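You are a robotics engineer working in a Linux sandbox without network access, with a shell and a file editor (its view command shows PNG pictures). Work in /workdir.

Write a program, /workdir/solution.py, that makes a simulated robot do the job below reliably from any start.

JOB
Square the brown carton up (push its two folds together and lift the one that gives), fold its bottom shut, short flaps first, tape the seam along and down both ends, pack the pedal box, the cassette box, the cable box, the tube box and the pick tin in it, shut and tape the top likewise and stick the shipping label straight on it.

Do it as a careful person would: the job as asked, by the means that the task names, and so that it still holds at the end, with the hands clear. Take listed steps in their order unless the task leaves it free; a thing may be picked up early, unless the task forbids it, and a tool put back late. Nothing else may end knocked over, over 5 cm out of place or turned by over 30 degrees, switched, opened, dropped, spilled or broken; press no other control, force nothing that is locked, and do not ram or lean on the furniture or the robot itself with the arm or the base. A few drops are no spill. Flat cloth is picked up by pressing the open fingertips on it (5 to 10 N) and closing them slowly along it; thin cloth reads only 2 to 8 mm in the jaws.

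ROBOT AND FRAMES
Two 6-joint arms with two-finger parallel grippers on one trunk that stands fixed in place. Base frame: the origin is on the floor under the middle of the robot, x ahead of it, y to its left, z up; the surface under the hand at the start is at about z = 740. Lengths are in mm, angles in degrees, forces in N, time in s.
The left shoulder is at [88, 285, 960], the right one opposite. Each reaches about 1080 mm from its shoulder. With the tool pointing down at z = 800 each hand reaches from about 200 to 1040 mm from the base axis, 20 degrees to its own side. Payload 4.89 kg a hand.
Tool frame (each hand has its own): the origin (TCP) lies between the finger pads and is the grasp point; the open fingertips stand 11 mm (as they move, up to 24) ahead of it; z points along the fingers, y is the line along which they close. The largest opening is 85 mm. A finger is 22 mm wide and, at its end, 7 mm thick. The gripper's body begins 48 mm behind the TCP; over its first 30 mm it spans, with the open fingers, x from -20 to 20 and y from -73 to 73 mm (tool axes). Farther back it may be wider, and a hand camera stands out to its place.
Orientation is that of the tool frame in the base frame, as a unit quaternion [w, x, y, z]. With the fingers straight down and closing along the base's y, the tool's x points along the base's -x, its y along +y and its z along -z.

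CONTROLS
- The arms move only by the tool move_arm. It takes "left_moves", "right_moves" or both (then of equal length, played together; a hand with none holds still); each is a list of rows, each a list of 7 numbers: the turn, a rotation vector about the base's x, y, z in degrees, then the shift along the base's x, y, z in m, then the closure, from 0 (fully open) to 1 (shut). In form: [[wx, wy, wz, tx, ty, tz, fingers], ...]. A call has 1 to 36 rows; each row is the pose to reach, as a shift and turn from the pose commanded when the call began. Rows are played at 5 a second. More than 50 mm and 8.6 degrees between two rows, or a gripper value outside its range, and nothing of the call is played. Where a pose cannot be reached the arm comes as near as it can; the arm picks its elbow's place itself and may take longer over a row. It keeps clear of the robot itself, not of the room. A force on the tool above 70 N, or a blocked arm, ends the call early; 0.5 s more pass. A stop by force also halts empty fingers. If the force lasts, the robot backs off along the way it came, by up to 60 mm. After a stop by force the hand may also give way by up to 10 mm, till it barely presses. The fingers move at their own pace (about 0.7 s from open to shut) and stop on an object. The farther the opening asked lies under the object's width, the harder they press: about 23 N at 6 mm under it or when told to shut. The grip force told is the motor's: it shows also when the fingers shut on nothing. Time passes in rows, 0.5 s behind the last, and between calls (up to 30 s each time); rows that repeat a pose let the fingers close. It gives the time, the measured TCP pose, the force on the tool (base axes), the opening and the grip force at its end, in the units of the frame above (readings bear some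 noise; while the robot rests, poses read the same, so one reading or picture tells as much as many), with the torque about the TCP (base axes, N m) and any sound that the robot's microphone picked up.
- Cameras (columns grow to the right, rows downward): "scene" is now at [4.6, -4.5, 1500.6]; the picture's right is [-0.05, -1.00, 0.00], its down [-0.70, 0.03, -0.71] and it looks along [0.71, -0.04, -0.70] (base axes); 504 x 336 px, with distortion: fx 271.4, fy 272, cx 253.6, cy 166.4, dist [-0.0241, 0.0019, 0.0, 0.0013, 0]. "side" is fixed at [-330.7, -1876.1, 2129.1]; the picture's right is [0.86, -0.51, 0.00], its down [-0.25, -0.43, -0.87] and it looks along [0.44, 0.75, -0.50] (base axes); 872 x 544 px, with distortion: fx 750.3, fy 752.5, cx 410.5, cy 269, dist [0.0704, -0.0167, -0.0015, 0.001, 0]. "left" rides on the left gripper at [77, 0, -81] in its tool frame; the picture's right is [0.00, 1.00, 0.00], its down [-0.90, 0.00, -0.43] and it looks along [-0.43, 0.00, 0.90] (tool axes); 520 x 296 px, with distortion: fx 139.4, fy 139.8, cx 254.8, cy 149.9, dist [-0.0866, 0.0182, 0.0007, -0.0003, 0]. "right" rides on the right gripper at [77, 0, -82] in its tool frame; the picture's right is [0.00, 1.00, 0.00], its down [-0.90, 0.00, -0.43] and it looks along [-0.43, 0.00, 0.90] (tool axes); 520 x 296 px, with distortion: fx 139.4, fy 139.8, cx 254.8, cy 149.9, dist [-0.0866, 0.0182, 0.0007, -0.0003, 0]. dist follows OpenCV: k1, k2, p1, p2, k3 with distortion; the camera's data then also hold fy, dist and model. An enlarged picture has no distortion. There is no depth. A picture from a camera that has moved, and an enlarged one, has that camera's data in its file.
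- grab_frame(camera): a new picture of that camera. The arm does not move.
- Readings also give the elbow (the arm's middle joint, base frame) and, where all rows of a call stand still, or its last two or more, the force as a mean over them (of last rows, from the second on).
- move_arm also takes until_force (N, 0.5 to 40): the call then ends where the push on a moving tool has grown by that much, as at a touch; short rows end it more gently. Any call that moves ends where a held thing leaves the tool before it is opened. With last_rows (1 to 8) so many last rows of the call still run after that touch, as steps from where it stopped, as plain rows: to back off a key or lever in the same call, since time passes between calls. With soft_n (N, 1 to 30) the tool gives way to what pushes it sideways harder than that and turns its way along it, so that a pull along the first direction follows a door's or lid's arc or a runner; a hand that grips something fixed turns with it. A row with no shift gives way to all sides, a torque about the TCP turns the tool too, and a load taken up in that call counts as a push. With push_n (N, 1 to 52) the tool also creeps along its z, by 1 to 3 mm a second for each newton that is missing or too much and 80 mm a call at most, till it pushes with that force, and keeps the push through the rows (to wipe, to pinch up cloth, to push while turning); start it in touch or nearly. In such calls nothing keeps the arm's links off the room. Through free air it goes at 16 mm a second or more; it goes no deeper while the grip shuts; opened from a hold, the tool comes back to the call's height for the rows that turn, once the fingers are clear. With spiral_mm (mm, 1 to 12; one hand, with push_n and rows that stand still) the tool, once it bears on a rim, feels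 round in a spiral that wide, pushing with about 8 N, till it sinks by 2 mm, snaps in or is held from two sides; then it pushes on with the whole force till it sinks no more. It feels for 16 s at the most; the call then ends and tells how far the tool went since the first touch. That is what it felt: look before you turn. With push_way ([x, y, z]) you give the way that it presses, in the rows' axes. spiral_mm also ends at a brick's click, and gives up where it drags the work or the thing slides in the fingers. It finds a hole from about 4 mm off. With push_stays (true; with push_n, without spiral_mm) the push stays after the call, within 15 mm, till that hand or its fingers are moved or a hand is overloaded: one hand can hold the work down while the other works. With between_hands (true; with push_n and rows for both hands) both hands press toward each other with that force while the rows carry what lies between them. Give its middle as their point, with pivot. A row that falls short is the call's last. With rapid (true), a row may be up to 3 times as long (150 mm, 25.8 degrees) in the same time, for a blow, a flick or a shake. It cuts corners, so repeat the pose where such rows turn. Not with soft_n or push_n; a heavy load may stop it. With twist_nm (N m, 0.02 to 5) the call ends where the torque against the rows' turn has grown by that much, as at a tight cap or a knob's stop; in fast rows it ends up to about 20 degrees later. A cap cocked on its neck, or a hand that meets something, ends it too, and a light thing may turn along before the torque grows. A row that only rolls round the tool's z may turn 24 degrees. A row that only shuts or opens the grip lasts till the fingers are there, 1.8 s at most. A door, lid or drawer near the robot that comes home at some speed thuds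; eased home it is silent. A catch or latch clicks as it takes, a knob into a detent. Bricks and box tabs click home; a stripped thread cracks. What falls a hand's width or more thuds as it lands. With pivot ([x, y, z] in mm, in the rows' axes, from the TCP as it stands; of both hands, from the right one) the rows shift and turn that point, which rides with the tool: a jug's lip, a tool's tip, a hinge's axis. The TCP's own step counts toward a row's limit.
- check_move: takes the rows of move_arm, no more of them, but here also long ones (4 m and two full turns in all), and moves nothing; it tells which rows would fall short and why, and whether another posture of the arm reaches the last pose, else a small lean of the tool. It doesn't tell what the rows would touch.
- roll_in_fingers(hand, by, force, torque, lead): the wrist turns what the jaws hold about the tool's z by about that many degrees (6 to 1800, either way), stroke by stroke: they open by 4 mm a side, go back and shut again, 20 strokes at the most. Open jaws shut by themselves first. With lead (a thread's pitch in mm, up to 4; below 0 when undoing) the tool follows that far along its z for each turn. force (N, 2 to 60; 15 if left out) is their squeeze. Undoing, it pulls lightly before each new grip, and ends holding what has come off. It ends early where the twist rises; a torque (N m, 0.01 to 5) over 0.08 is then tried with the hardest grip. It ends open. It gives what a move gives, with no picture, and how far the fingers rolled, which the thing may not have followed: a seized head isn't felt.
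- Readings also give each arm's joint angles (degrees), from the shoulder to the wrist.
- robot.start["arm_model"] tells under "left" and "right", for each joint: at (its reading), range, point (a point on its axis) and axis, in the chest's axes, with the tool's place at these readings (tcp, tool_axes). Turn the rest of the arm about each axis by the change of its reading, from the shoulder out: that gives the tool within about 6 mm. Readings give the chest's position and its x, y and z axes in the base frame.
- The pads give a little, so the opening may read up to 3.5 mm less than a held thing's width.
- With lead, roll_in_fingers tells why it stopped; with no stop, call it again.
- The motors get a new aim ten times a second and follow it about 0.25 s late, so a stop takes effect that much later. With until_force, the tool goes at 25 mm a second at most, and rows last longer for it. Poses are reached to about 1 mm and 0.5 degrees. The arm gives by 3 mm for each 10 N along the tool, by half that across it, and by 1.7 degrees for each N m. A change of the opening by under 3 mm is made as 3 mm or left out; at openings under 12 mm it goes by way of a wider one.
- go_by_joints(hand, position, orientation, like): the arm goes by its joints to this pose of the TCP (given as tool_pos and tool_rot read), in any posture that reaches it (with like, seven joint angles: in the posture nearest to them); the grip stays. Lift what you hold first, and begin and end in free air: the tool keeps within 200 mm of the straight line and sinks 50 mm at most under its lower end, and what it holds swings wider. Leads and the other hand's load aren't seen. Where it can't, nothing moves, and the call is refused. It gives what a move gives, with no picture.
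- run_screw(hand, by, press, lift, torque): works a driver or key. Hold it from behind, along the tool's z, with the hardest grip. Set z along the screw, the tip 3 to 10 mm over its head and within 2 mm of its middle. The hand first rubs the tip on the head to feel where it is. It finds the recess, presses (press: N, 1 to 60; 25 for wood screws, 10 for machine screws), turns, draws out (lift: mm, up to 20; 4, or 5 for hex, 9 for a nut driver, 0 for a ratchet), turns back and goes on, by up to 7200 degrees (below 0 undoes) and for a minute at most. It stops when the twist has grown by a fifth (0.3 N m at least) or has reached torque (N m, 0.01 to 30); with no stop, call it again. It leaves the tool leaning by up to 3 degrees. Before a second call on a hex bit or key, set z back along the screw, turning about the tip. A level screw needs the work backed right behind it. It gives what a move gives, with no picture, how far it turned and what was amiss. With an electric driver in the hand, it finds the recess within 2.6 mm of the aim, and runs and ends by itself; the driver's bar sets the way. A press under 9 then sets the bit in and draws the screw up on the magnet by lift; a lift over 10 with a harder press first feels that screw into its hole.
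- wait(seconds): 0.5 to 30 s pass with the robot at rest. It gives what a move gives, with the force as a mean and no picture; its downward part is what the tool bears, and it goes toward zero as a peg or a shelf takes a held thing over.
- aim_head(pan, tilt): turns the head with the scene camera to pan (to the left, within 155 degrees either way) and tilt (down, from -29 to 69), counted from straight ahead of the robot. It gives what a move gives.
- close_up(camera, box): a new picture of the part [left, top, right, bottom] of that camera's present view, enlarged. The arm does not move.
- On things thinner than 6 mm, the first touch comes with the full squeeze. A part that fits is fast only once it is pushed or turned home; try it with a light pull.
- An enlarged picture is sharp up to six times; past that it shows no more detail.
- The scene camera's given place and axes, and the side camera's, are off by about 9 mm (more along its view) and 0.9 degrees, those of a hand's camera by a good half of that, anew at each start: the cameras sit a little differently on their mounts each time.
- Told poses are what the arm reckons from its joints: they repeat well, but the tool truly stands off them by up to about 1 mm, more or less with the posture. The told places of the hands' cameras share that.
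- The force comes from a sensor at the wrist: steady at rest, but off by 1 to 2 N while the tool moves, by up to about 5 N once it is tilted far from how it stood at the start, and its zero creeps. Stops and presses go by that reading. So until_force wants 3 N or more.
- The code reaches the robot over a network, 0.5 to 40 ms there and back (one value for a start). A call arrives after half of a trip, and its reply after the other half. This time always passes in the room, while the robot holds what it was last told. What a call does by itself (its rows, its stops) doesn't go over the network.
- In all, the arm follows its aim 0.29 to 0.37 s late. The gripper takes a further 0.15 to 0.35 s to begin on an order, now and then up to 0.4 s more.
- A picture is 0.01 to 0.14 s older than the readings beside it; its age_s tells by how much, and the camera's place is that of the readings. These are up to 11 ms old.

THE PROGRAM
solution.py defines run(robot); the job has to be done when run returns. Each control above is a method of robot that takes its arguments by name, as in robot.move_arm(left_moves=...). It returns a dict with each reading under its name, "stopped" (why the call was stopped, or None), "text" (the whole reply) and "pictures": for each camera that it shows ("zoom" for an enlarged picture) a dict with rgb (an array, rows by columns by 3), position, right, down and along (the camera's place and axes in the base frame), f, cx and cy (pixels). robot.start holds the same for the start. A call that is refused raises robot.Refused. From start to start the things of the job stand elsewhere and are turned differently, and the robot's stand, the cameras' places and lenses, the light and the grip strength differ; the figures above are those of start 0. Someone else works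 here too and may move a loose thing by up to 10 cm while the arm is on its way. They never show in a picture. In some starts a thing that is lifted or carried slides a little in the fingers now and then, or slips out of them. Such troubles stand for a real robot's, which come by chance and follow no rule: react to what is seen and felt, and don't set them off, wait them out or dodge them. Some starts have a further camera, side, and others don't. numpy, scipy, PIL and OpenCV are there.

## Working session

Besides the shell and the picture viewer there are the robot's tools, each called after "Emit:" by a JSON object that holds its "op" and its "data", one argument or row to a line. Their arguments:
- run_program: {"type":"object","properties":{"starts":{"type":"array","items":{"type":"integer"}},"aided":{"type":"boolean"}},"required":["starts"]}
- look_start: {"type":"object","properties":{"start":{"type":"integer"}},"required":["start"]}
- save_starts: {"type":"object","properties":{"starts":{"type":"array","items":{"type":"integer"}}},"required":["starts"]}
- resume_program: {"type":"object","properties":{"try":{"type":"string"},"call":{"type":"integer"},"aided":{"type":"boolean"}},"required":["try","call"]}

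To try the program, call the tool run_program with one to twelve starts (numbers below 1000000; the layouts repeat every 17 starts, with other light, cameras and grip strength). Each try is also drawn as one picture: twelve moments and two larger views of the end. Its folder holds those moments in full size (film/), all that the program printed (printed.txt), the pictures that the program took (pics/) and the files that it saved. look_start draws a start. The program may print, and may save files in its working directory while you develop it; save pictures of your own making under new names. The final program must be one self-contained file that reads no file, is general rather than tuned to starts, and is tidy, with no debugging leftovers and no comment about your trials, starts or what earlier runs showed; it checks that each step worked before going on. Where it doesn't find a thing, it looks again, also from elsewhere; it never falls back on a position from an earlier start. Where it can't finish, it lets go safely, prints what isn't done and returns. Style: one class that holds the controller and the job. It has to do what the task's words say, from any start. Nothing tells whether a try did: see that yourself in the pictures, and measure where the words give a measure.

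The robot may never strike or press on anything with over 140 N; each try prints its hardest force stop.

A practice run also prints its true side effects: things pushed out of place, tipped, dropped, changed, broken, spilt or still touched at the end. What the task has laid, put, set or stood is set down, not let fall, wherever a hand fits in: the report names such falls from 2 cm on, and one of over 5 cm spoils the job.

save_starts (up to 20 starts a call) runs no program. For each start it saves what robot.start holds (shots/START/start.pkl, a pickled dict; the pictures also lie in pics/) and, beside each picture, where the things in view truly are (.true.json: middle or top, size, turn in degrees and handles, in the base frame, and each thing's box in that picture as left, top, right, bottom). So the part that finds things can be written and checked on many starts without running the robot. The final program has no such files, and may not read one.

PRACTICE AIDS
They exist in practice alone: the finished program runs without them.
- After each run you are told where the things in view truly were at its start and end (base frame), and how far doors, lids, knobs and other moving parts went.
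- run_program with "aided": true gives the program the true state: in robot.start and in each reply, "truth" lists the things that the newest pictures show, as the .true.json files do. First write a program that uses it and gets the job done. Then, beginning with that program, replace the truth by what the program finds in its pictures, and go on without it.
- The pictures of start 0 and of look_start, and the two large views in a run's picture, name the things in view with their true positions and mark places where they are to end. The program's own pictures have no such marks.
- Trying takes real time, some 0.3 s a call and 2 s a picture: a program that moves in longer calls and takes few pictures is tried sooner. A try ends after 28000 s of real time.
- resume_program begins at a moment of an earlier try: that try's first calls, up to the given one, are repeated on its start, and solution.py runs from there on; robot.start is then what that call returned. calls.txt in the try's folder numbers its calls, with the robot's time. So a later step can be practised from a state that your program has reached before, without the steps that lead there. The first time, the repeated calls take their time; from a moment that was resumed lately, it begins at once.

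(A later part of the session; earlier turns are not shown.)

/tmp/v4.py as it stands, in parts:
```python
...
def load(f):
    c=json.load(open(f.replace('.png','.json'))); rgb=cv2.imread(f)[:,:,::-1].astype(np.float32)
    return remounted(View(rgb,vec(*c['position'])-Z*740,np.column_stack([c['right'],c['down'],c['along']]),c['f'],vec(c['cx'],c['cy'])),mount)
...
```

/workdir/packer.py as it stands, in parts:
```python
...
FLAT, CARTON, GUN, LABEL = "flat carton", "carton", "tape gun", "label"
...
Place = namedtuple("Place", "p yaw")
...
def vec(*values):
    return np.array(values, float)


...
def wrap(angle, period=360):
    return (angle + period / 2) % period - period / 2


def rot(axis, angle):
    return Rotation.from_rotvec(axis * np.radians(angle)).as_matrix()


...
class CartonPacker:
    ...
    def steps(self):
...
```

```bash
cd /workdir && cat src/3_job.py
```

```text
    # --------------------------------------------------------------------------- squaring it up

    def plan_spots(self):
        """Where there is room to square the carton up, and where to work on it afterwards."""
        room, tall_room, edge = self.map_table()
        rim = outline(FLAT_HALF_WIDTH, FLAT_HALF_LENGTH, 20)
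        ends = np.array([Y, -Y])

        def squaring_cost(state):
            place = Place(vec(*state[:2], 0), state[2])
            folds = at(place, ends * FLAT_HALF_LENGTH)
            walls = at(place, ends * HALF_LENGTH + vec(-30, 0, 0))
            return (10 * cramped(room(at(place, rim)), 12) + cramped(room(folds), 35) + cramped(tall_room(folds), 75)
                    + cramped(tall_room(walls), 90) + 5 * cramped(folds[:, 0], edge + 70)
                    + 5 * cramped(state[0], edge + 95) + np.sum(((state - vec(705, 0, 0)) / vec(7, 9, 2)) ** 2))

        def working_cost(state):
            middle = vec(*state, 0)
            walls = np.vstack([at(Place(middle, yaw), ends * HALF_LENGTH) for yaw in (0, 25, WORK_YAW)])
            return (cramped(room(middle), 155) + cramped(tall_room(walls), 80) + cramped(state[0], edge + 100)
                    + np.sum(((state - vec(705, -15)) / vec(4, 3)) ** 2))

        squaring = min(product(range(660, 781, 10), range(-100, 101, 10), range(-20, 21, 5)),
                       key=lambda state: squaring_cost(vec(*state)))
        working = min(product(range(670, 741, 5), range(-50, 41, 5)), key=lambda state: working_cost(vec(*state)))
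        return Place(vec(*squaring[:2], 0), squaring[2]), vec(*working), lambda place: (
            20 * cramped(room(at(place, rim)), 12) + cramped(place.p[0], edge + 100))

    def slide_flat_carton(self, goal, crowding):
        """Slide and turn the flat carton under two fingertips, stroke by stroke."""
        for _ in range(7):
            place = self.find(FLAT)
            if distance(place, goal) < 15 and abs(wrap(place.yaw - goal.yaw)) < 5:
                return
            stroke = sliding_route(place, goal, crowding)[:8]
            skew = (stroke[-1].yaw + place.yaw) / 2

            def on_top(spot, hand, height):
                point = at(Place(spot.p, spot.yaw - skew), (0, 105 * SIDE[hand], height))
                return touching(point, -Z, rot(X, -15 * SIDE[hand]) @ down())

            self.move(**{hand: [Pose(reachable(hand, on_top(place, hand, 200).p), opening=SHUT),
                                on_top(place, hand, 45), Pose()] for hand in SIDE})
            seen = self.glance(FLAT)
            if not seen or same_place(seen, place):
                unloaded = {hand: self.force(hand) for hand in SIDE}
                self.move(**{hand: [on_top(place, hand, 10), Pose()] for hand in SIDE}, step=12)
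                heights = {hand: 10 - self.bear(hand, -Z, 7, unloaded[hand], 2.5, 6) for hand in SIDE}
                self.move(**{hand: [on_top(spot, hand, heights[hand]) for spot in stroke] for hand in SIDE}, step=15)
                self.move(**{hand: [self.off(hand, Z * 60)] for hand in SIDE})
            self.park(LEFT, RIGHT)
        raise RuntimeError("the flat carton does not slide into place")

    def push_folds(self, flat, firmness):
        """Push the folds together until the right one rises, and follow it up."""
        self.move(frame=flat, step=20, **{hand: [on_fold(hand, FLAT_HALF_LENGTH + 10, 8)] for hand in SIDE})
        self.move([on_fold(LEFT, FLAT_HALF_LENGTH + gap, 4) for gap in (10, -2)],
                  [on_fold(RIGHT, FLAT_HALF_LENGTH + gap, 7) for gap in (10, -2)], flat, step=4)
        left, right = [], []
        for angle, squeeze in ((8, 4 + firmness), (16, 8 + firmness), (26, 4), (35, 2), (45, 1.5), (55, 1), (65, 0),
                               (75, 0), (90, 0)):
            y, lean = FLAT_HALF_LENGTH - 74 * (1 - cos(angle)) - squeeze, np.interp(angle, (45, 85), (15, 40))
            left.append(on_fold(LEFT, y, 4 + 14 * (sin(lean) - sin(15)), lean))
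            right.append(on_fold(RIGHT, y, 2 + 148 * sin(angle)))
        self.move(left, right, flat, step=10)

    def take_by_end_walls(self, flat):
        """Change to a hold on both end walls without letting the carton fold up again."""
        self.hold = Hold(*flat.p[:2], flat.yaw, LYING, -60, 115)
        outward = rot(Z, flat.yaw) @ Y
        self.go(LEFT, self.off(LEFT, outward * 15 + Z * 40), step=20)
        self.go(LEFT, shifted(on_end_wall(LEFT, LYING, -60, 136), Z * 10)._replace(opening=SHUT),
                on_end_wall(LEFT, LYING, -60, 124), on_end_wall(LEFT, LYING, -60, 115), frame=flat, step=20)
        middle, high = vec(0, -116, LYING), Z * 60
        first, upright = on_fold(RIGHT, 0, 0), on_end_wall(RIGHT, LYING, 0, 0)
        corner = rot(Y, -60) @ X * 42
        way = [touching(middle + Z * 73, Y, first.R)]
        way += [touching(middle + high, Y, between(first, upright, share).R) for share in np.linspace(0, 1, 13)]
        way += [touching(middle + high + (corner - high) * share, Y, rot(Y, -60 * share) @ upright.R)
                for share in np.linspace(0, 1, 9)[1:]]
        way += [touching(middle + corner * (1 - share), Y, rot(Y, -60) @ upright.R, OPEN * share)
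                for share in np.linspace(0, 1, 7)[1:]]
        self.go(RIGHT, *way, frame=flat, step=8, turn=8.5)
        self.carry(gap=110)

    def hold_poses(self, hold):
        frame = Place(vec(hold.x, hold.y, 0), hold.yaw)
        return {hand: placed(frame, on_end_wall(hand, hold.level, hold.pitch, hold.gap)) for hand in SIDE}

    def carry(self, step=20, **changes):
        """Move the hands as one pair on the carton's end walls."""
        start, self.hold = vec(*self.hold), self.hold._replace(**changes)
        turn = np.abs(vec(*self.hold) - start)[[2, 4]].sum()
        holds = np.linspace(start, self.hold, int(turn / 7.5) + 2)[1:]
        poses = [self.hold_poses(Hold(*hold)) for hold in holds]
        self.move(**{hand: [pair[hand] for pair in poses] for hand in SIDE}, step=step)

    def squeeze(self):
        """The force with which the hands press the carton between them."""
        return (self.force(LEFT) - self.force(RIGHT)) @ rot(Z, self.hold.yaw) @ Y / 2

    def seize(self, pitch):
        """With the hands beside the end walls: pitch them and take hold."""
        self.carry(pitch=pitch, gap=140)
        idle = self.squeeze()
        self.carry(gap=110)
        if self.squeeze() - idle < 3:
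            raise RuntimeError("the carton is not between the hands")

    def set_down(self, level):
        self.carry(level=level + 8)
        self.carry(level=level, step=4)
        self.carry(gap=120, step=6)
        self.carry(gap=140)

    def tip_over(self, level, x, y):
        """Turn the held carton by a quarter in the air, its near side upward."""
        self.carry(level=level)
        self.carry(x=x, y=y, yaw=0, pitch=30)

    def swing_to_work(self, level):
        """Turn the standing carton to the heading at which it is worked on."""
        self.seize(-20)
        self.carry(level=level + 6)
        self.carry(yaw=WORK_YAW)
        self.set_down(level)
        self.places[CARTON] = Place(vec(self.hold.x, self.hold.y, 0), WORK_YAW)
        self.height, self.hold = level + HINGE + 2, None

    def overfold(self, angle):
        """Shear the held carton past square, so that its creases spring back to square."""
        shears = np.linspace(0, angle, 9)
        poses, axes = self.hold_poses(self.hold), rot(Z, self.hold.yaw)
        self.move(step=12, **{hand: [shifted(poses[hand], axes @ vec(sin(shear), cos(shear) - 1, 0) * 110 * SIDE[hand])
                                     for shear in (*shears[1:], *shears[-2::-1])] for hand in SIDE})

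    def square_up(self):
        """From the flat carton to a square one that stands bottom up."""
        for firmness in (0, 2, 3):
            goal, self.work_spot, crowding = self.plan_spots()
            self.slide_flat_carton(goal, crowding)
            flat = self.approach(FLAT, lambda place: self.move(frame=place, **{
                hand: [on_fold(hand, FLAT_HALF_LENGTH + 10, z) for z in (150, 60, 60)] for hand in SIDE}), LEFT, RIGHT)
            self.push_folds(flat, firmness)
            self.take_by_end_walls(flat)
            if self.is_square(flat):
                break
            self.carry(gap=190, step=8)
            self.hold = None
            self.park(LEFT, RIGHT)
        else:
            raise RuntimeError("the carton does not open")
        self.tip_over(157, *self.work_spot)
        self.overfold(48)
        self.set_down(BOTTOM_UP)
        self.swing_to_work(BOTTOM_UP)

    def is_square(self, flat):
        lying = shifted(flat, Z * LYING)
        size = (2 * FLAT_HALF_WIDTH, 2 * HALF_LENGTH, 2 * HALF_WIDTH)
        found = spot_box(self.look(SCENE, lying.p, 560), lying, size, 12, 3)
        self.note("square", found.place.p - lying.p, found.place.yaw - flat.yaw, found.fit, self.squeeze())
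        return found.fit > 0.35 and self.squeeze() > 2

    def turn_upright(self):
        """Two quarter turns, from bottom up to bottom down."""
        def hover(place):
            self.hold = Hold(*place.p[:2], place.yaw, BOTTOM_UP + 130, -60, 140)
            self.move(**{hand: [pose] for hand, pose in self.hold_poses(self.hold).items()})

        place = self.approach(CARTON, hover, LEFT, RIGHT)
        self.carry(x=place.p[0], y=place.p[1], yaw=place.yaw, level=BOTTOM_UP, step=40)
        for over, level in ((157, LYING), (110, UPRIGHT + 2)):
            self.seize(-60)
            self.tip_over(over, *self.work_spot)
            self.set_down(level)
        self.swing_to_work(UPRIGHT + 2)
        self.height -= 2
        self.park(LEFT, RIGHT)
        self.find(CARTON)

    # ---------------------------------------------------------------------------------- the flaps

    def fold_short_flaps(self, frame, hinge):
        """Crease both short flaps, then hold them shut: the right hand lies across one, the left presses the other."""
        def creasing(hand, angle, back=0.0, up=0.0):
            side = -SIDE[hand]
            lean = 40 if hand == LEFT else np.interp(angle, (0, 60), (0, 10))
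            point, inward = on_flap(vec(0, 110 * side, hinge), Y * side, angle, 62)
            return touching(point + vec(0, back * side, up) + inward * angle / 45, inward,
                            rot(X, -lean * side) @ down(-90 * side), 40)

        def across(angle, lean, up=0.0):
            point, _ = on_flap(vec(33, 110, hinge), Y, angle, 63)
            return tips_at(point + vec(0, 2 * cos(angle), up), rot(X, -lean) @ down(180), OPEN, (0, -46))

        def pressing(angle, back=0.0, up=0.0):
            point, inward = on_flap(vec(-6, -110, hinge), -Y, angle, 58)
            return touching(point + vec(0, -back, up) + inward * angle / 30, inward, rot(X, 55) @ down(90))

        self.move(frame=frame, **{hand: [creasing(hand, 0, 22), creasing(hand, 0, 10)] for hand in SIDE})
        self.move(frame=frame, step=15, **{hand: [creasing(hand, angle) for angle in range(0, 101, 10)] for hand in SIDE})
        easing = {hand: [creasing(hand, angle) for angle in (80, 60, 40)] + [creasing(hand, 30, 10, 25)] for hand in SIDE}
        self.move(easing[LEFT] + [pressing(35, 10, 35), pressing(35)],
                  easing[RIGHT] + [across(35, 0, 35), across(35, 0)], frame, step=30)
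        angles = range(40, 91, 10)
        self.move([pressing(angle) for angle in (*angles, 99)],
                  [across(angle, min(14, 0.7 * (angle - 35))) for angle in (*angles, 94)]
                  + [across(94 + 3 * share, 14 - 14 * share) for share in (0.25, 0.5, 0.75, 1)], frame, step=15)

    def fold_long_flaps(self, frame, hinge, splayed):
        """Fold the far long flap with the left hand, then the near one with the right. False if one jams."""
        def on_far(angle, y=-42.0, back=0.0):
            point, inward = on_flap(vec(-74, y, hinge + CARD), -X, angle, np.interp(angle, (0, 30), (68, 62)))
            return touching(point - X * back + inward * angle / 30, inward, rot(Y, -25) @ rot(X, 30) @ down(90))

        def on_near(angle, back=0.0, up=0.0):
            point, _ = on_flap(vec(74, 30, hinge + CARD), X, angle, np.interp(angle, (0, 60), (65, 56)))
            return tips_at(point + vec(back - 18, 0, up), rot(X, -25) @ down(-90), 36, (11, 0))

        along = rot(Z, frame.yaw) @ Y
        self.go(LEFT, self.off(LEFT, Z * 35 - along * 45), self.off(LEFT, Z * 40 - along * 90),
                *(placed(frame, pose) for pose in (on_far(0, -160, 30), on_far(0, back=25), on_far(0, back=5))))
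        angles = (0, 5, 10, 15, *range(20, 91, 10))
        if not self.move([placed(frame, on_far(angle)) for angle in angles],
                         [self.off(RIGHT, -Z * np.interp(angle, (0, 40), (0, 6))) for angle in angles],
                         step=15, until_force=14):
            return False
        self.note("long1")
        self.move([self.off(LEFT, -Z * 7)], [self.off(RIGHT, Z * 100), placed(frame, on_near(-splayed, 12, 50)),
                                            placed(frame, on_near(-splayed, 12))])
        self.note("B presses")
        return self.go(RIGHT, *(on_near(angle) for angle in (*range(-splayed, 91, 10), 94)),
                       frame=frame, step=15, until_force=15)

    def shut(self, level, splayed):
        """Fold the upper flaps shut, the short ones first; the left hand is left holding them."""
        def hover(place):
            self.move(frame=place, left=[Pose(vec(0, 190, level + 190), rot(X, -40) @ down(-90), 40)],
                      right=[Pose(vec(0, -170, level + 190), down(90), 40)])

        for _ in range(3):
            self.height = level + HINGE + 2
            place = self.approach(CARTON, hover, LEFT, RIGHT)
            from_behind = Place(place.p, place.yaw + 180)
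            self.fold_short_flaps(from_behind, level + HINGE)
            self.note("short flaps")
            if self.fold_long_flaps(from_behind, level + HINGE, splayed):
                self.note("long2")
                self.height = level + LID
                axes = rot(Z, place.yaw)
                self.go(LEFT, self.off(LEFT, axes @ vec(0, 10, 25)),
                        *(placed(place, on_seam(self.height, height)) for height in (17, -3)), step=20)
                self.go(RIGHT, self.off(RIGHT, axes @ vec(0, -15, 30)), self.off(RIGHT, axes @ vec(-150, -40, 70)))
                self.go(RIGHT, Pose(vec(600, -420, TRAVEL), down(90)))
                self.note("held")
                if self.glance(CARTON):
                    return
            self.park(LEFT, RIGHT)
        raise RuntimeError("the flaps do not go shut")

    def splay_near_flap(self):
        """Bend the near long flap outward, out of the packing hand's way, while the far one is held."""
        def astride(hand, angle=0.0, up=0.0, opening=30.0):
            side, swing = SIDE[hand], rot(Y, SIDE[hand] * angle)
            hinge = vec(74 * side, 35 * side, UPRIGHT + HINGE + CARD)
            return Pose(hinge + swing @ vec(2 * side, 0, 69 + up), swing @ down(-90 * side), opening)

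        place = self.approach(CARTON, lambda seen: self.move(
            frame=seen, **{hand: [astride(hand, up=90), astride(hand, up=55)] for hand in SIDE}), LEFT, RIGHT)
        self.move([astride(LEFT)], [astride(RIGHT)], place, step=20)
        self.grip(SHUT, LEFT, RIGHT)
        self.go(RIGHT, *(astride(RIGHT, angle, 0, SHUT) for angle in (*np.linspace(0, 75, 11), 66, 56, 47, 38)), frame=place)
        self.grip(30, RIGHT)
        self.go(RIGHT, astride(RIGHT, 38, 65), frame=place)
        self.grip(30, LEFT)
        self.go(LEFT, astride(LEFT, up=65), frame=place)
        self.park(LEFT, RIGHT)

    # ------------------------------------------------------------------------------------- taping

    def turn_gun(self, goal_of):
        """Slide the tape gun round on the table, from where it is found to the place that follows from that."""
        def upright(place, up=0.0):
            return placed(place, Pose(vec(25, 0, 2 + up), down()))

        place = self.approach(GUN, lambda seen: self.go(
            RIGHT, upright(seen, 230)._replace(opening=45), upright(seen, 90), Pose()), RIGHT)
        self.go(RIGHT, upright(place), step=20)
        self.grip(8, RIGHT)
        self.places[GUN] = goal_of(place)
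        self.go(RIGHT, upright(self.places[GUN]), step=12, turn=4)
        self.grip(45, RIGHT)
        self.go(RIGHT, self.off(RIGHT, Z * 230))

    def within_wrist_range(self, gun):
        """The gun's place, turned as far as the wrist needs it for the taping grip."""
        for turn in range(0, -91, -3):
            place = Place(at(gun, X * 180) - rot(Z, gun.yaw + turn) @ X * 180, gun.yaw + turn)
            grip = placed(place, gun_grip()._replace(opening=OPEN))
            way = [Pose(grip.p + Z * 200, down(90), OPEN), grip._replace(R=grip.R @ rot(Z, -2.5))]
            if "fall short" not in self.call("check_move", right_moves=self.rows(RIGHT, way))["text"]:
                return Place(place.p, gun.yaw + turn - 3) if turn else gun
        raise RuntimeError("the tape gun is out of reach")

    def take_gun(self):
        """Grip the tape gun and lift it."""
        def hover(place):
            while self.within_wrist_range(place) is not place:
                self.turn_gun(self.within_wrist_range)
                place = self.find(GUN)
            grip = placed(place, gun_grip())
            self.go(RIGHT, Pose(grip.p + Z * 220, down(90), 45), shifted(grip, Z * 110), Pose())

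        grip = placed(self.approach(GUN, hover, RIGHT), gun_grip())
        self.go(RIGHT, shifted(grip, Z * 45))
        self.go(RIGHT, grip, step=15)
        self.grip(8, RIGHT)
        if not 12 < self.pose(RIGHT).opening < 28:
            raise RuntimeError("the tape gun's handle is not in the fingers")
        self.note("gun gripped")
        self.go(RIGHT, self.off(RIGHT, Z * 70), step=15)
        self.go(RIGHT, self.off(RIGHT, Z * 110))
        self.note("gun lifted")
        return gun_grip()

    def put_gun_back(self):
        grip = placed(self.places[GUN], gun_grip())
        self.go(RIGHT, self.off(RIGHT, Z * 130), Pose(grip.p + Z * 300), shifted(grip, Z * 200), shifted(grip, Z * 25))
        self.go(RIGHT, shifted(grip, -Z * 10), step=5, until_force=4)
        self.grip(50, RIGHT)
        self.go(RIGHT, shifted(grip, Z * 110), Pose(grip.p + Z * 220, down(90)))
        self.park(RIGHT)

    def tidy_gun(self):
        if not same_place(self.find(GUN), self.gun_home):
            self.turn_gun(lambda _: self.gun_home)
            self.park(RIGHT)

    def run_tape(self, grip):
        """One strip: up the far end wall, along the seam and down the near end wall, where it is cut."""
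        place, top = self.places[CARTON], self.height + 2
        along = rot(Z, place.yaw) @ Y

        def roll(*way, **options):
            return self.go(RIGHT, *(with_roller_at(grip, y, top + z, lean) for y, z, lean in way), frame=place, **options)

        roll((-165, 40, -5), (-165, -20, -5), (-145, -55, -5))
        unloaded = self.force(RIGHT)
        roll((-123, -55, -5), step=6)
        place = shifted(place, along * (self.bear(RIGHT, along, 3.5, unloaded, 0.8, 8) - 2))
        self.note("far wall", (unloaded - self.force(RIGHT)) @ rot(Z, place.yaw), (place.p - self.places[CARTON].p) @ along)
        roll((-121, -8, -5), (-118, 4, -5), (-110, 10, -5), (-20, 10, 0), step=10)
        self.note("mid", (unloaded - self.force(RIGHT)) @ rot(Z, place.yaw))
        self.go(LEFT, self.off(LEFT, Z * 20 + along * 10), placed(place, beside_seam(top, 20)))
        self.go(LEFT, beside_seam(top, -9), frame=place, step=6)
        roll((60, 10, 25), (108, 10, 42), step=12)
        self.note("end", (unloaded - self.force(RIGHT)) @ rot(Z, place.yaw))
        roll((116, 9, 46), (124, 9, 52), (133, 4, 58), (133, -8, 58), step=6)
        unloaded = self.force(RIGHT)
        roll((123, -10, 58), step=6)
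        place = shifted(place, -along * (self.bear(RIGHT, -along, 4, unloaded, 1.0, 6) - 1))
        self.note("near wall", (unloaded - self.force(RIGHT)) @ rot(Z, place.yaw), (place.p - self.places[CARTON].p) @ along)
        roll((122, -53, 58), step=6)
        self.note("down", (unloaded - self.force(RIGHT)) @ rot(Z, place.yaw), self.heard[-40:])
        roll((122, -53, 50), turn=3)
        self.heard = ""
        for lean in range(47, 31, -3):
            roll((122, -53, lean), turn=1.5)
            if "snap" in self.heard:
                break
        else:
            raise RuntimeError("the tape does not tear off")
        self.note("cut", lean, (unloaded - self.force(RIGHT)) @ rot(Z, place.yaw))
        roll((150, -50, lean + 3), step=10)
        self.go(LEFT, self.off(LEFT, vec(30, 60, 60)))
        self.park(LEFT)

    def tape(self):
        self.run_tape(self.take_gun())
        self.put_gun_back()
        place = self.find(CARTON)
        self.note("tape", tape_cover(self.look(SCENE, place.p + Z * self.height / 2, 480), place, self.height))

    # ------------------------------------------------------------------------------------ packing

    def pick(self, item):
        _, width, height = item.size

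        def over(place, up):
            return tips_at(place.p + Z * (height / 2 - item.depth + up), down(wrap(place.yaw, 180)), width)._replace(
                opening=width + 16)

        def hover(place):
            self.go(LEFT, Pose(vec(*self.aim[LEFT].p[:2], TRAVEL - 20)),
                    over(place, 0)._replace(p=vec(*place.p[:2], TRAVEL - 20)), over(place, item.depth + 60), Pose())

        place = self.approach(item.name, hover, LEFT)
        self.go(LEFT, over(place, item.depth + 8))
        if not self.go(LEFT, over(place, 0), step=10, until_force=8):
            return False
        self.grip(width - 8, LEFT)
        self.go(LEFT, self.off(LEFT, Z * 20), step=10)
        return abs(self.pose(LEFT).opening - width) < 5

    def stow(self, item, carton):
        _, width, height = item.size
        R = rot(X, item.lean) @ down()
        low_edge = np.sign(item.lean) * width / 2
        goal = tips_at(vec(6 if item.lean else 12, item.along - low_edge, item.on) - R @ vec(0, -low_edge, height - item.depth),
                       R, width)._replace(opening=None)
        entry = shifted(goal, R[:, 2] * (275 - goal.p[2]) / R[2, 2])
        self.go(LEFT, Pose(vec(*self.aim[LEFT].p[:2], 275)), placed(carton, entry))
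        self.go(LEFT, shifted(goal, -R[:, 2] * 25), frame=carton, step=30)
        self.go(LEFT, shifted(goal, -Z * 6), frame=carton, step=8, until_force=4)
        self.note(item.name, self.pose(LEFT).p - placed(carton, goal).p)
        self.grip(width + 8, LEFT)
        self.go(LEFT, shifted(goal, -R[:, 2] * 40), frame=carton, step=10)
        self.go(LEFT, entry, frame=carton)
        self.settle(LEFT)

    def pack(self):
        self.splay_near_flap()
        for item in ITEMS:
            for _ in range(4):
                if self.pick(item):
                    break
                self.grip(item.size[1] + 16, LEFT)
                self.park(LEFT)
            else:
                raise RuntimeError(f"the {item.name} cannot be picked up")
            self.stow(item, self.glance(CARTON) or self.places[CARTON])

    # ---------------------------------------------------------------------------------- the label

    def take_label(self):
        """Pinch the label where it stands out over the feeder's edge, and lift it off."""
        def pinch(back=0.0, up=0.0):
            R = pinching(0, 25)
            return tips_at(vec(-65, 0, 2 + up) - R[:, 2] * back, R)._replace(opening=24)

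        def hover(place):
            self.go(RIGHT, Pose(reachable(RIGHT, at(place, (-140, 0, 220))), down(place.yaw - 90), 24),
                    placed(place, pinch(60, 60)), Pose())

        place = self.approach(LABEL, hover, RIGHT)
        self.go(RIGHT, pinch(45), frame=place)
        self.go(RIGHT, pinch(), frame=place, step=10)
        self.grip(SHUT, RIGHT)
        self.go(RIGHT, self.off(RIGHT, rot(Z, place.yaw) @ vec(-17, 0, 170)), step=8)

    def stick_label(self):
        """Let the label's far end touch, lay the rest down over it, let go and dab it on."""
        self.take_label()
        carton, top, R = self.find(CARTON), self.height + 2, pinching(90, 45)

        def laying(y, height, opening=SHUT):
            return tips_at(vec(-36, y, top + height), R)._replace(opening=opening)

        def dabbing(y, height):
            return tips_at(vec(-36, y, top + height), rot(X, -15) @ down(-90))

        self.go(RIGHT, Pose(vec(650, -400, TRAVEL), pinching(50, 45)), Pose(vec(700, -200, TRAVEL), pinching(100, 45)),
                placed(carton, laying(25, 160)), step=25, turn=5)
        self.go(RIGHT, laying(25, 123), *(laying(80 - 136 * cos(angle), 136 * sin(angle)) for angle in (50, 35, 20, 5)),
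                frame=carton, step=8)
        self.go(LEFT, dabbing(50, 100), dabbing(50, 15), frame=carton)
        unloaded = self.force(LEFT)
        self.go(LEFT, dabbing(50, -2), frame=carton, step=5)
        depth = -2 - self.bear(LEFT, -Z, 8, unloaded, 2.0, 6)
        self.go(RIGHT, *[laying(-56, 14, 12)] * 4, laying(-90, 18, 12), frame=carton, step=5)
        self.go(RIGHT, laying(-120, 80, 12), frame=carton)
        self.go(RIGHT, Pose(vec(700, -300, TRAVEL), pinching(100, 45)))
        self.park(RIGHT)
        for y in (68, 25, 0, -25, -48, -68):
            self.go(LEFT, self.off(LEFT, Z * 14), placed(carton, dabbing(y, 12)))
            self.go(LEFT, dabbing(y, depth), Pose(), frame=carton, step=6)
        self.park(LEFT)
        carton = self.find(CARTON)
        found = spot_block(self.look(SCENE, carton.p + Z * top, 420), "white", [LABEL_SIZE], self.height)
        self.note("label", found and ((found.place.p - carton.p) @ rot(Z, carton.yaw), wrap(found.place.yaw - carton.yaw - 90, 180), found.fit))

    # ------------------------------------------------------------------------------------ the job

    def note(self, *values):
        pass

    def steps(self):
        return [("look the table over", self.survey),
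                ("square the carton up", self.square_up),
                ("fold the bottom shut", lambda: self.shut(BOTTOM_UP, 0)),
                ("tape the bottom", self.tape),
                ("turn the carton upright", self.turn_upright),
                ("pack the five things", self.pack),
                ("fold the top shut", lambda: self.shut(UPRIGHT, 40)),
                ("tape the top", self.tape),
                ("put the tape gun back", self.tidy_gun),
                ("stick the label on", self.stick_label)]
```

```bash
cd /workdir && cat dev.py; cat solution.py; cat tools/build.sh; cat tools/dry.py; cat tools/mont.py; cat tools/layouts.py; nproc; free -g
```

```text
import time, pickle, traceback
from packer import *
np.set_printoptions(precision=1, suppress=True, linewidth=220)
class Dev(CartonPacker):
    def __init__(s, robot):
        s.T={}; s.n=0; s.t0=time.time(); s.note(robot.start); super().__init__(robot)
    def note(s,r):
        for t in r.get('truth') or []: s.T[t['name'].replace('brown carton ','')]=dict(t,stamp=s.n)
    def call(s,control,**a):
        s.n+=1; r=super().call(control,**a); s.note(r)
        if r.get('stopped') and 'by as much as was asked' not in r['stopped']: print(f'[{s.n}] STOP',r['stopped'][:150])
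        if control=='move_arm' and 'short' in r['text']: print(f'[{s.n}] SHORT',[l[:200] for l in r['text'].split('\n') if 'short' in l])
        return r
    def log(s,*a): print(f"[{s.n}] t={s.state['t']:.0f}",*a)
    def true(s,k,key='centre'): return vec(*s.T[k][key])-Z*s.table
    def true_flat(s):
        t=s.T['inside']; return Place(vec(*t['top'][:2],0)+rot(Z,t['yaw']+90)@vec(45,-75,0),t['yaw']+90)
    def true_gun(s):
        t=s.T['red tape gun']; return Place(vec(*t['handles'][0])-Z*s.table,t['yaw'])
def err(a,b,period=360): return f"({(a.p-b.p)[0]:.1f},{(a.p-b.p)[1]:.1f},{wrap(a.yaw-b.yaw,period):.1f})"
import sys; sys.path.insert(0,'/workdir')
from dev import *
def run(robot):
    s=Dev(robot); D={}
    try:
        s.park(LEFT,RIGHT); s.call('aim_head',pan=0,tilt=46)
        s.feel_table(); s.log('table',round(s.table,2),s.force(LEFT)); s.park(LEFT); s.table=740.; s.settle(LEFT,RIGHT)
        s.calibrate(); s.log('mounts',np.concatenate(list(s.mounts.values())))
        o=''
        for it in ITEMS: f=s.find_item(it); o+=f' {it.name[:4]} {err(f.place,Place(s.true(it.name),s.T[it.name]["yaw"]),180)}{f.fit:.2f}'
        print(o)
        D=dict(label=s.find_label(),gun=s.find_gun(),flat=s.find_flat_carton(),view=s.look(SCENE,AREAS[1],1100),T=s.T,places=s.places)
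        s.log('label',err(D['label'],Place(s.true('shipping label'),s.T['shipping label']['yaw']+90),180),'gun',err(D['gun'],s.true_gun()),'flat',err(D['flat'],s.true_flat()),round(D['flat'].yaw))
        D['check']=[s.robot.check_move(right_moves=[[0,0,90,0,0,0,0],[0,0,170,0,0,0,0],[0,0,k,0,0,0,0]]) for k in (100,250)]
    except Exception: print(traceback.format_exc()[-600:])
    pickle.dump(D,open('data.pkl','wb'))
#!/bin/bash
cd /workdir && cat src/*.py > packer.py && python3 -c "import packer"
import sys,io,contextlib,traceback; sys.path[:0]=['/workdir','/workdir/tools']
import kin, packer
from packer import *
from layouts import truth
np.set_printoptions(precision=0,suppress=True,linewidth=200)
class Fk(kin.Fake):
    stage=''
    def __init__(s): s.bad={}; super().__init__()
    def reply(s):
        r=super().reply(); r['text']='heard: snap'; return r
    def flag(s,k,v):
        k=(s.stage,k); s.bad[k]=min(s.bad.get(k,999),round(v))
    def trace(s,h,rows):
        p0,R0=s.pose[h]; q=s.q[h].copy(); out=[]; last=(p0,R0); A=kin.ARM[h]
        for r in rows:
            p=p0+vec(*r[3:6])*1000; R=turned(r[:3])@R0; q,e,m=A.follow([(p,R)],q)[0]; q[2]=max(q[2],3); out.append((q.copy(),e,m))
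        return out,(p,R)
    def check_move(s,right_moves):
        o,_=s.trace(RIGHT,right_moves); return dict(text='fall short' if any(e>1 or m.min()<0 for q,e,m in o) else 'ok')
    def move_arm(s,**a):
        tr={}; fn=[f.name for f in traceback.extract_stack() if f.filename.endswith('packer.py') and f.name not in('move','go','call','<lambda>','grip','approach')]; s.stage='/'.join(fn[-2:])
        for h in SIDE:
            rows=a.get(h+'_moves')
            if not rows: continue
            tr[h],s.pose[h]=s.trace(h,rows); n=len(rows); s.q[h]=tr[h][-1][0]; s.g[h]=max(rows[-1][6],0)
            for q,e,m in tr[h]:
                if e>1: s.flag(h[0]+' reach',-e)
                if m.min()<2.5: s.flag(f'{h[0]} j{m.argmin()+1}',m.min())
                if abs(q[4])<12 or abs(q[4])>168: s.flag(h[0]+' sing',min(abs(q[4]),180-abs(q[4])))
                low=kin.ARM[h].fk(q)[2][3:,2].min()
                if low<822: s.flag(h[0]+' low',low)
        for i in range(0,n,2):
            C=[kin.caps(h,tr[h][i][0] if h in tr else s.q[h]) for h in SIDE]
            big=min(kin.gap(C[0][:3],C[1])[0],kin.gap(C[0],C[1][:3])[0])
            if big<50: s.flag('armgap',big)
            g=kin.gap(*C)[0]
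            if g<5: s.flag('gap',g)
        s.t+=n/5+.5; return s.reply()
    def aim_head(s,**a): return s.reply()
class Dry(CartonPacker):
    def __init__(s,i,work=None):
        super().__init__(Fk()); T=s.T=truth(i); s.work=work; s.i=i
        for it in ITEMS: t=T.get(it.name) or T['pedal box']; s.places[it.name]=Place(vec(*t['centre'])-Z*740,t['yaw'])
        t=T['brown carton inside']; s.places[FLAT]=Place(vec(*t['top'][:2],0)+rot(Z,t['yaw']+90)@vec(45,-75,0),wrap(t['yaw']+90))
        t=T.get('red tape gun',dict(handles=[[705,-400,769]],yaw=0)); s.places[GUN]=Place(vec(*t['handles'][0])-Z*740,t['yaw'])
        t=T.get('shipping label',dict(centre=[800,-500,815],yaw=-90)); s.places[LABEL]=Place(vec(*t['centre'])-Z*740,wrap(t['yaw']+90,180))
    def find(s,n): return s.places[n]
    def glance(s,n,*a): return s.places[n]
    def bear(s,*a): return 0
    def survey(s): s.park(LEFT,RIGHT); s.gun_home=s.places[GUN]
    def is_square(s,f): return True
    def squeeze(s): return 9 if s.hold.gap<114 else 0
    def look(s,*a): return View(np.zeros((30,30,3),np.float32),vec(0,0,700),np.eye(3),100,vec(0,0))
    def pose(s,h):
        p=super().pose(h); return p._replace(opening=p.opening+8 if h==LEFT else 20)
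    def map_table(s):
        gun,label=s.places[GUN],s.places[LABEL]; discs=[(at(gun,(x,0,0)),14) for x in range(-55,80,15)]+[(at(gun,GUN_HUB),55),(at(gun,GUN_ROLLER),20),(label.p,85)]
        v=View(np.zeros((1000,1000,3)),vec(730,0,10000),np.diag([1.,-1,-1]),10000,vec(500,500)); t=s.T.get('white order tray') or dict(centre=np.mean([s.places[i.name].p for i in ITEMS],0),yaw=s.places['pedal box'].yaw,size=[240,300,12])
        tall=silhouette(v,[at(s.places[it.name],block(it.size)) for it in ITEMS]); tray=silhouette(v,[at(Place(vec(*t['centre'][:2],0),t['yaw']),block(t['size']))])
        return room_around(v,tall|tray,discs),room_around(v,tall,discs),[548,536,602,550,430,428,492,476,592,592,546,578,586,606,546,602,586][s.i]
    def plan_spots(s):
        g,w,cr=super().plan_spots(); room,tall,_=s.map_table(); rim=outline(126,184,10); f=s.places[FLAT]; route=sliding_route(f,g,cr); ends=np.array([Y,-Y])
        walls=np.vstack([at(Place(vec(*w,0),y),ends*114) for y in (0,25,50)])
        print(s.i,'flat',f.p[:2],round(f.yaw),'->',g.p[:2],g.yaw,'route',len(route),round(min(room(at(p,rim)).min() for p in route)),'folds',room(at(g,ends*184)),tall(at(g,ends*184)),'work',w,room(vec(*w,0)),round(tall(walls).min()),end=' ')
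        return g,(w if s.work is None else s.work),cr
    def slide_flat_carton(s,goal,room):
        orig=s.move
        def mv(*a,**k):
            r=orig(*a,**k)
            if k.get('step')==15: s.places[FLAT]=sliding_route(s.places[FLAT],goal,room)[:8][-1]
            return r
        s.move=mv; super().slide_flat_carton(goal,room); del s.move
    def take_gun(s):
        g=super().take_gun(); s.branch=round(s.places[GUN].yaw-s.gun_home.yaw); return g
def dry(i,work=None):
    o=io.StringIO()
    with contextlib.redirect_stdout(o):
        d=Dry(i,work)
        try:
            for name,step in d.steps(): step()
        except Exception: print(traceback.format_exc()[-400:])
        print('br',getattr(d,'branch',0),'t',round(d.robot.t),'\n    ','; '.join(f'{k[0]} {k[1]} {v}' for k,v in d.robot.bad.items()))
    return o.getvalue()
if __name__=='__main__':
    from multiprocessing import Pool
    for o in Pool(2).starmap(dry,eval(sys.argv[1])): print(o,end='')
import sys, cv2, numpy as np
def mont(paths,out,cols=2,scale=1.0,labels=True):
    ims=[]
    for p in paths:
        im=cv2.imread(p) if isinstance(p,str) else p
        if scale!=1: im=cv2.resize(im,None,fx=scale,fy=scale,interpolation=cv2.INTER_CUBIC if scale>1 else cv2.INTER_AREA)
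        im=im.copy()
        if labels and isinstance(p,str): cv2.putText(im,'/'.join(p.split('/')[-3:])[-34:],(3,12),0,0.42,(0,255,255),1)
        ims.append(im)
    h=max(i.shape[0] for i in ims); w=max(i.shape[1] for i in ims)
    rows=(len(ims)+cols-1)//cols
    M=np.zeros((rows*h,cols*w,3),np.uint8)
    for k,i in enumerate(ims):
        M[k//cols*h:k//cols*h+i.shape[0],k%cols*w:k%cols*w+i.shape[1]]=i
    cv2.imwrite(out,M)
if __name__=='__main__':
    mont(sys.argv[4:],sys.argv[1],int(sys.argv[2]),float(sys.argv[3]))
import json
def truth(i):
    T={}
    for cam in ('side','right','left','scene'):
        try:
            for t in json.load(open(f'/workdir/shots/{i}/pics/000_{cam}.true.json'))['things']: T[t['name']]=t
        except Exception as e: pass
    return T
if __name__=='__main__':
  for i in range(17):
    T=truth(i)
    def f(n,k='centre'):
        t=T.get(n)
        if not t: return None
        p=t[k][0] if k=='handles' else t[k]
        return [int(p[0]),int(p[1]),int(t['yaw'])]
    print(i,'feeder',f('label feeder'),'label',f('shipping label'),'gun',f('red tape gun','handles'),'tray',f('white order tray'),'carton',f('brown carton inside','top'))
2
               total        used        free      shared  buff/cache   available
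Mem:               3           0           3           0           0           3
Swap:              0           0           0
```

```bash
cd /workdir && cat > dev.py <<'EOF'
import time, pickle, traceback
import packer
from packer import *
np.set_printoptions(precision=1, suppress=True, linewidth=220)
def fmt(v):
    if isinstance(v,(float,np.floating)): return f'{v:.2f}' if abs(v)<2 else f'{v:.1f}'
    if isinstance(v,Place): return f'({v.p[0]:.0f},{v.p[1]:.0f},{v.yaw:.1f})'
    if isinstance(v,(tuple,list)): return '('+' '.join(fmt(x) for x in v)+')'
    return str(v)
class Dev(CartonPacker):
    verbose=True
    def __init__(s, robot):
        s.T={}; s.n=0; s.t0=time.time(); s.collect(robot.start); s.fmax=0; super().__init__(robot)
    def collect(s,r):
        for t in r.get('truth') or []: s.T[t['name'].replace('brown carton ','')]=dict(t,stamp=s.n)
    def call(s,control,**a):
        s.n+=1; r=super().call(control,**a); s.collect(r)
        if r.get('stopped') and 'by as much as was asked' not in r['stopped']: print(f'[{s.n}] STOP',r['stopped'][:150])
        if control=='move_arm' and 'short' in r['text']: print(f'[{s.n}] SHORT',[l[:200] for l in r['text'].split('\n') if 'short' in l])
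        h=[l for l in r['text'].split('\n') if 'heard' in l and 'rip' not in l]
        if h: print(f'[{s.n}]',h[0][:80])
        return r
    def note(s,*a):
        if s.verbose: print(f"[{s.n}] t={s.state['t']:.0f}",*map(fmt,a))
    def log(s,*a): print(f"[{s.n}] t={s.state['t']:.0f}",*map(fmt,a))
    def true(s,k,key='centre'): return vec(*s.T[k][key])-Z*s.table
    def true_flat(s):
        t=s.T['inside']; return Place(vec(*t['top'][:2],0)+rot(Z,t['yaw']+90)@vec(45,-75,0),t['yaw']+90)
    def true_gun(s):
        t=s.T['red tape gun']; return Place(vec(*t['handles'][0])-Z*s.table,t['yaw'])
    def glance(s,name,*a,**k):
        sight=s.sights[name]; fits=[]
        def spy(view,p):
            f=sight.spot(view,p); fits.append(f); return f
        s.sights[name]=sight._replace(spot=spy)
        try: r=super().glance(name,*a,**k)
        finally: s.sights[name]=sight
        if r is None or (name in s.watch): s.log('see' if r else 'MISS',name,*([fits[-1].place,fits[-1].fit] if fits[-1] else []))
        return r
    watch=(CARTON,)
    def play(s,first=0,last=99):
        for k,(name,step) in enumerate(s.steps()):
            if first<=k<=last:
                try: step()
                except Exception:
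                    print(traceback.format_exc()[-700:]); return False
                s.log('DONE',k,name,f'real {time.time()-s.t0:.0f}')
                pickle.dump({a:getattr(s,a,None) for a in KEEP},open(f'state{k}.pkl','wb'))
        return True
    def restore(s,run,k):
        for a,v in pickle.load(open(f'/workdir/runs/{run}/state{k}.pkl','rb')).items(): setattr(s,a,v)
KEEP='table aim lenses gains mounts places height hold work_spot gun_home'.split()
def err(a,b,period=360): return f"({(a.p-b.p)[0]:.1f},{(a.p-b.p)[1]:.1f},{wrap(a.yaw-b.yaw,period):.1f})"
EOF
cat > solution.py <<'EOF'
import sys; sys.path.insert(0,'/workdir')
from dev import *
def run(robot):
    s=Dev(robot); s.play(); print('table',s.table)
EOF
tools/build.sh; ls runs | tail -3; ls runs/048_start0
```

```text
047_start25
047_start31
048_start0
calls.txt
data.pkl
film
film.png
pics
printed.txt
solution.py
```

Emit:
{"op": "run_program", "data": {
  "starts": [0]
}}

```text
start 0: the program ran to its end; ended at 72 s after 78 calls; force stops 1, the hardest at 70 N; side effects: wj carton right is still touched; wj carton left is still touched; picture: runs/049_start0/film.png
truly, at the start (base frame, mm): pedal box middle [830.0, 388.0, 764.0], turned -84.0 degrees; brown carton inside top [718.0, 59.0, 818.0], turned -93.0 degrees; cassette box middle [740.0, 383.0, 780.0], turned -89.0 degrees; cable box middle [645.0, 387.0, 759.0], turned -83.0 degrees; tube box middle [807.0, 275.0, 762.0], turned 1.0 degrees; pick tin middle [667.0, 273.0, 755.0], turned 7.0 degrees; shipping label middle [735.0, -451.0, 815.0], turned -74.0 degrees; brown carton right bottom flap middle [670.0, -124.0, 744.0], turned to -0.0 degrees (shut 90.0, open 0.0); brown carton back bottom flap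 middle [667.0, -89.0, 751.0], turned to 0.0 degrees (shut 90.0, open 0.0); red tape gun middle [756.0, -267.0, 769.0], turned -5.0 degrees; brown carton back wall middle [756.0, -93.0, 751.0], turned to 178.0 degrees (shut 90.0, open 0.0); white order tray middle [738.0, 343.0, 746.0], turned -87.0 degrees; brown carton back top flap middle [845.0, -97.0, 751.0], turned to 0.0 degrees (shut 90.0, open 0.0); brown carton front bottom flap middle [674.0, 61.0, 742.0], turned to 0.0 degrees (shut 90.0, open 0.0); label feeder middle [738.0, -451.0, 777.0], turned -74.0 degrees; brown carton left bottom flap middle [680.0, 96.0, 748.0], turned to 0.0 degrees (shut 90.0, open 0.0)
truly, at the end (base frame, mm): brown carton middle [709.0, 1.0, 742.0], turned -96.0 degrees; pedal box middle [830.0, 388.0, 764.0], turned -84.0 degrees; brown carton inside top [665.0, 5.0, 819.0], turned -96.0 degrees; cassette box middle [740.0, 383.0, 780.0], turned -89.0 degrees; cable box middle [645.0, 387.0, 759.0], turned -83.0 degrees; tube box middle [807.0, 275.0, 762.0], turned 1.0 degrees; pick tin middle [667.0, 273.0, 755.0], turned 7.0 degrees; shipping label middle [735.0, -451.0, 815.0], turned -74.0 degrees; brown carton left wall middle [721.0, 111.0, 819.0], turned to 89.3 degrees (shut 90.0, open 0.0); brown carton left bottom flap middle [637.0, 120.0, 819.0], turned to 0.0 degrees (shut 90.0, open 0.0); brown carton right wall middle [697.0, -111.0, 819.0], turned to 89.3 degrees (shut 90.0, open 0.0); brown carton left top flap middle [806.0, 102.0, 819.0], turned to 0.0 degrees (shut 90.0, open 0.0); brown carton right top flap middle [781.0, -121.0, 819.0], turned to -0.0 degrees (shut 90.0, open 0.0); brown carton right bottom flap middle [613.0, -102.0, 819.0],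 turned to -0.0 degrees (shut 90.0, open 0.0); brown carton back wall middle [709.0, -1.0, 896.0], turned to 90.7 degrees (shut 90.0, open 0.0); brown carton back top flap middle [797.0, -10.0, 896.0], turned to 0.0 degrees (shut 90.0, open 0.0)
truly, parts that move: brown carton right bottom flap turns from 90 (shut) to 0 (open) degrees: -0 at the start, -0 to -0 on the way, -0 at the end; brown carton back bottom flap turns from 90 (shut) to 0 (open) degrees: 0 at the start, 0 to 0 on the way, 0 at the end; brown carton back wall turns from 90 (shut) to 0 (open) degrees: 178 at the start, 89.6 to 178 on the way, 90.7 at the end; brown carton back top flap turns from 90 (shut) to 0 (open) degrees: 0 at the start, 0 to 0 on the way, 0 at the end; brown carton front bottom flap turns from 90 (shut) to 0 (open) degrees: 0 at the start, 0 to 0.1 on the way, 0.1 at the end; brown carton left bottom flap turns from 90 (shut) to 0 (open) degrees: 0 at the start, 0 to 0 on the way, 0 at the end; brown carton left wall turns from 90 (shut) to 0 (open) degrees: 2 at the start, 2 to 90.4 on the way, 89.3 at the end; brown carton left top flap turns from 90 (shut) to 0 (open) degrees: 0 at the start, 0 to 0 on the way, 0 at the end
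[55] t=37 DONE 0 look the table over real 45
[78] STOP stopped in row 5 (right hand): the force on the tool passed its limit at 70 N (the readings are from after the stop); the commanded pose is now the me
er.py", line 928, in square_up
    self.take_by_end_walls(flat)
    ~~~~~~~~~~~~~~~~~~~~~~^^^^^^
  File "/workdir/packer.py", line 866, in take_by_end_walls
    self.go(RIGHT, *way, frame=flat, step=8, turn=8.5)
    ~~~~~~~^^^^^^^^^^^^^^^^^^^^^^^^^^^^^^^^^^^^^^^^^^^
  File "/workdir/packer.py", line 614, in go
    return self.move(**{hand: way}, **options)
           ~~~~~~~~~^^^^^^^^^^^^^^^^^^^^^^^^^^
  File "/workdir/packer.py", line 610, in move
    raise RuntimeError(stopped or f"the {short[0]} arm does not reach")
RuntimeError: stopped in row 5 (right hand): the force on the tool passed its limit at 70 N (the readings are from after the stop); the commanded pose is now the measured one

table 739.7832192447006
```

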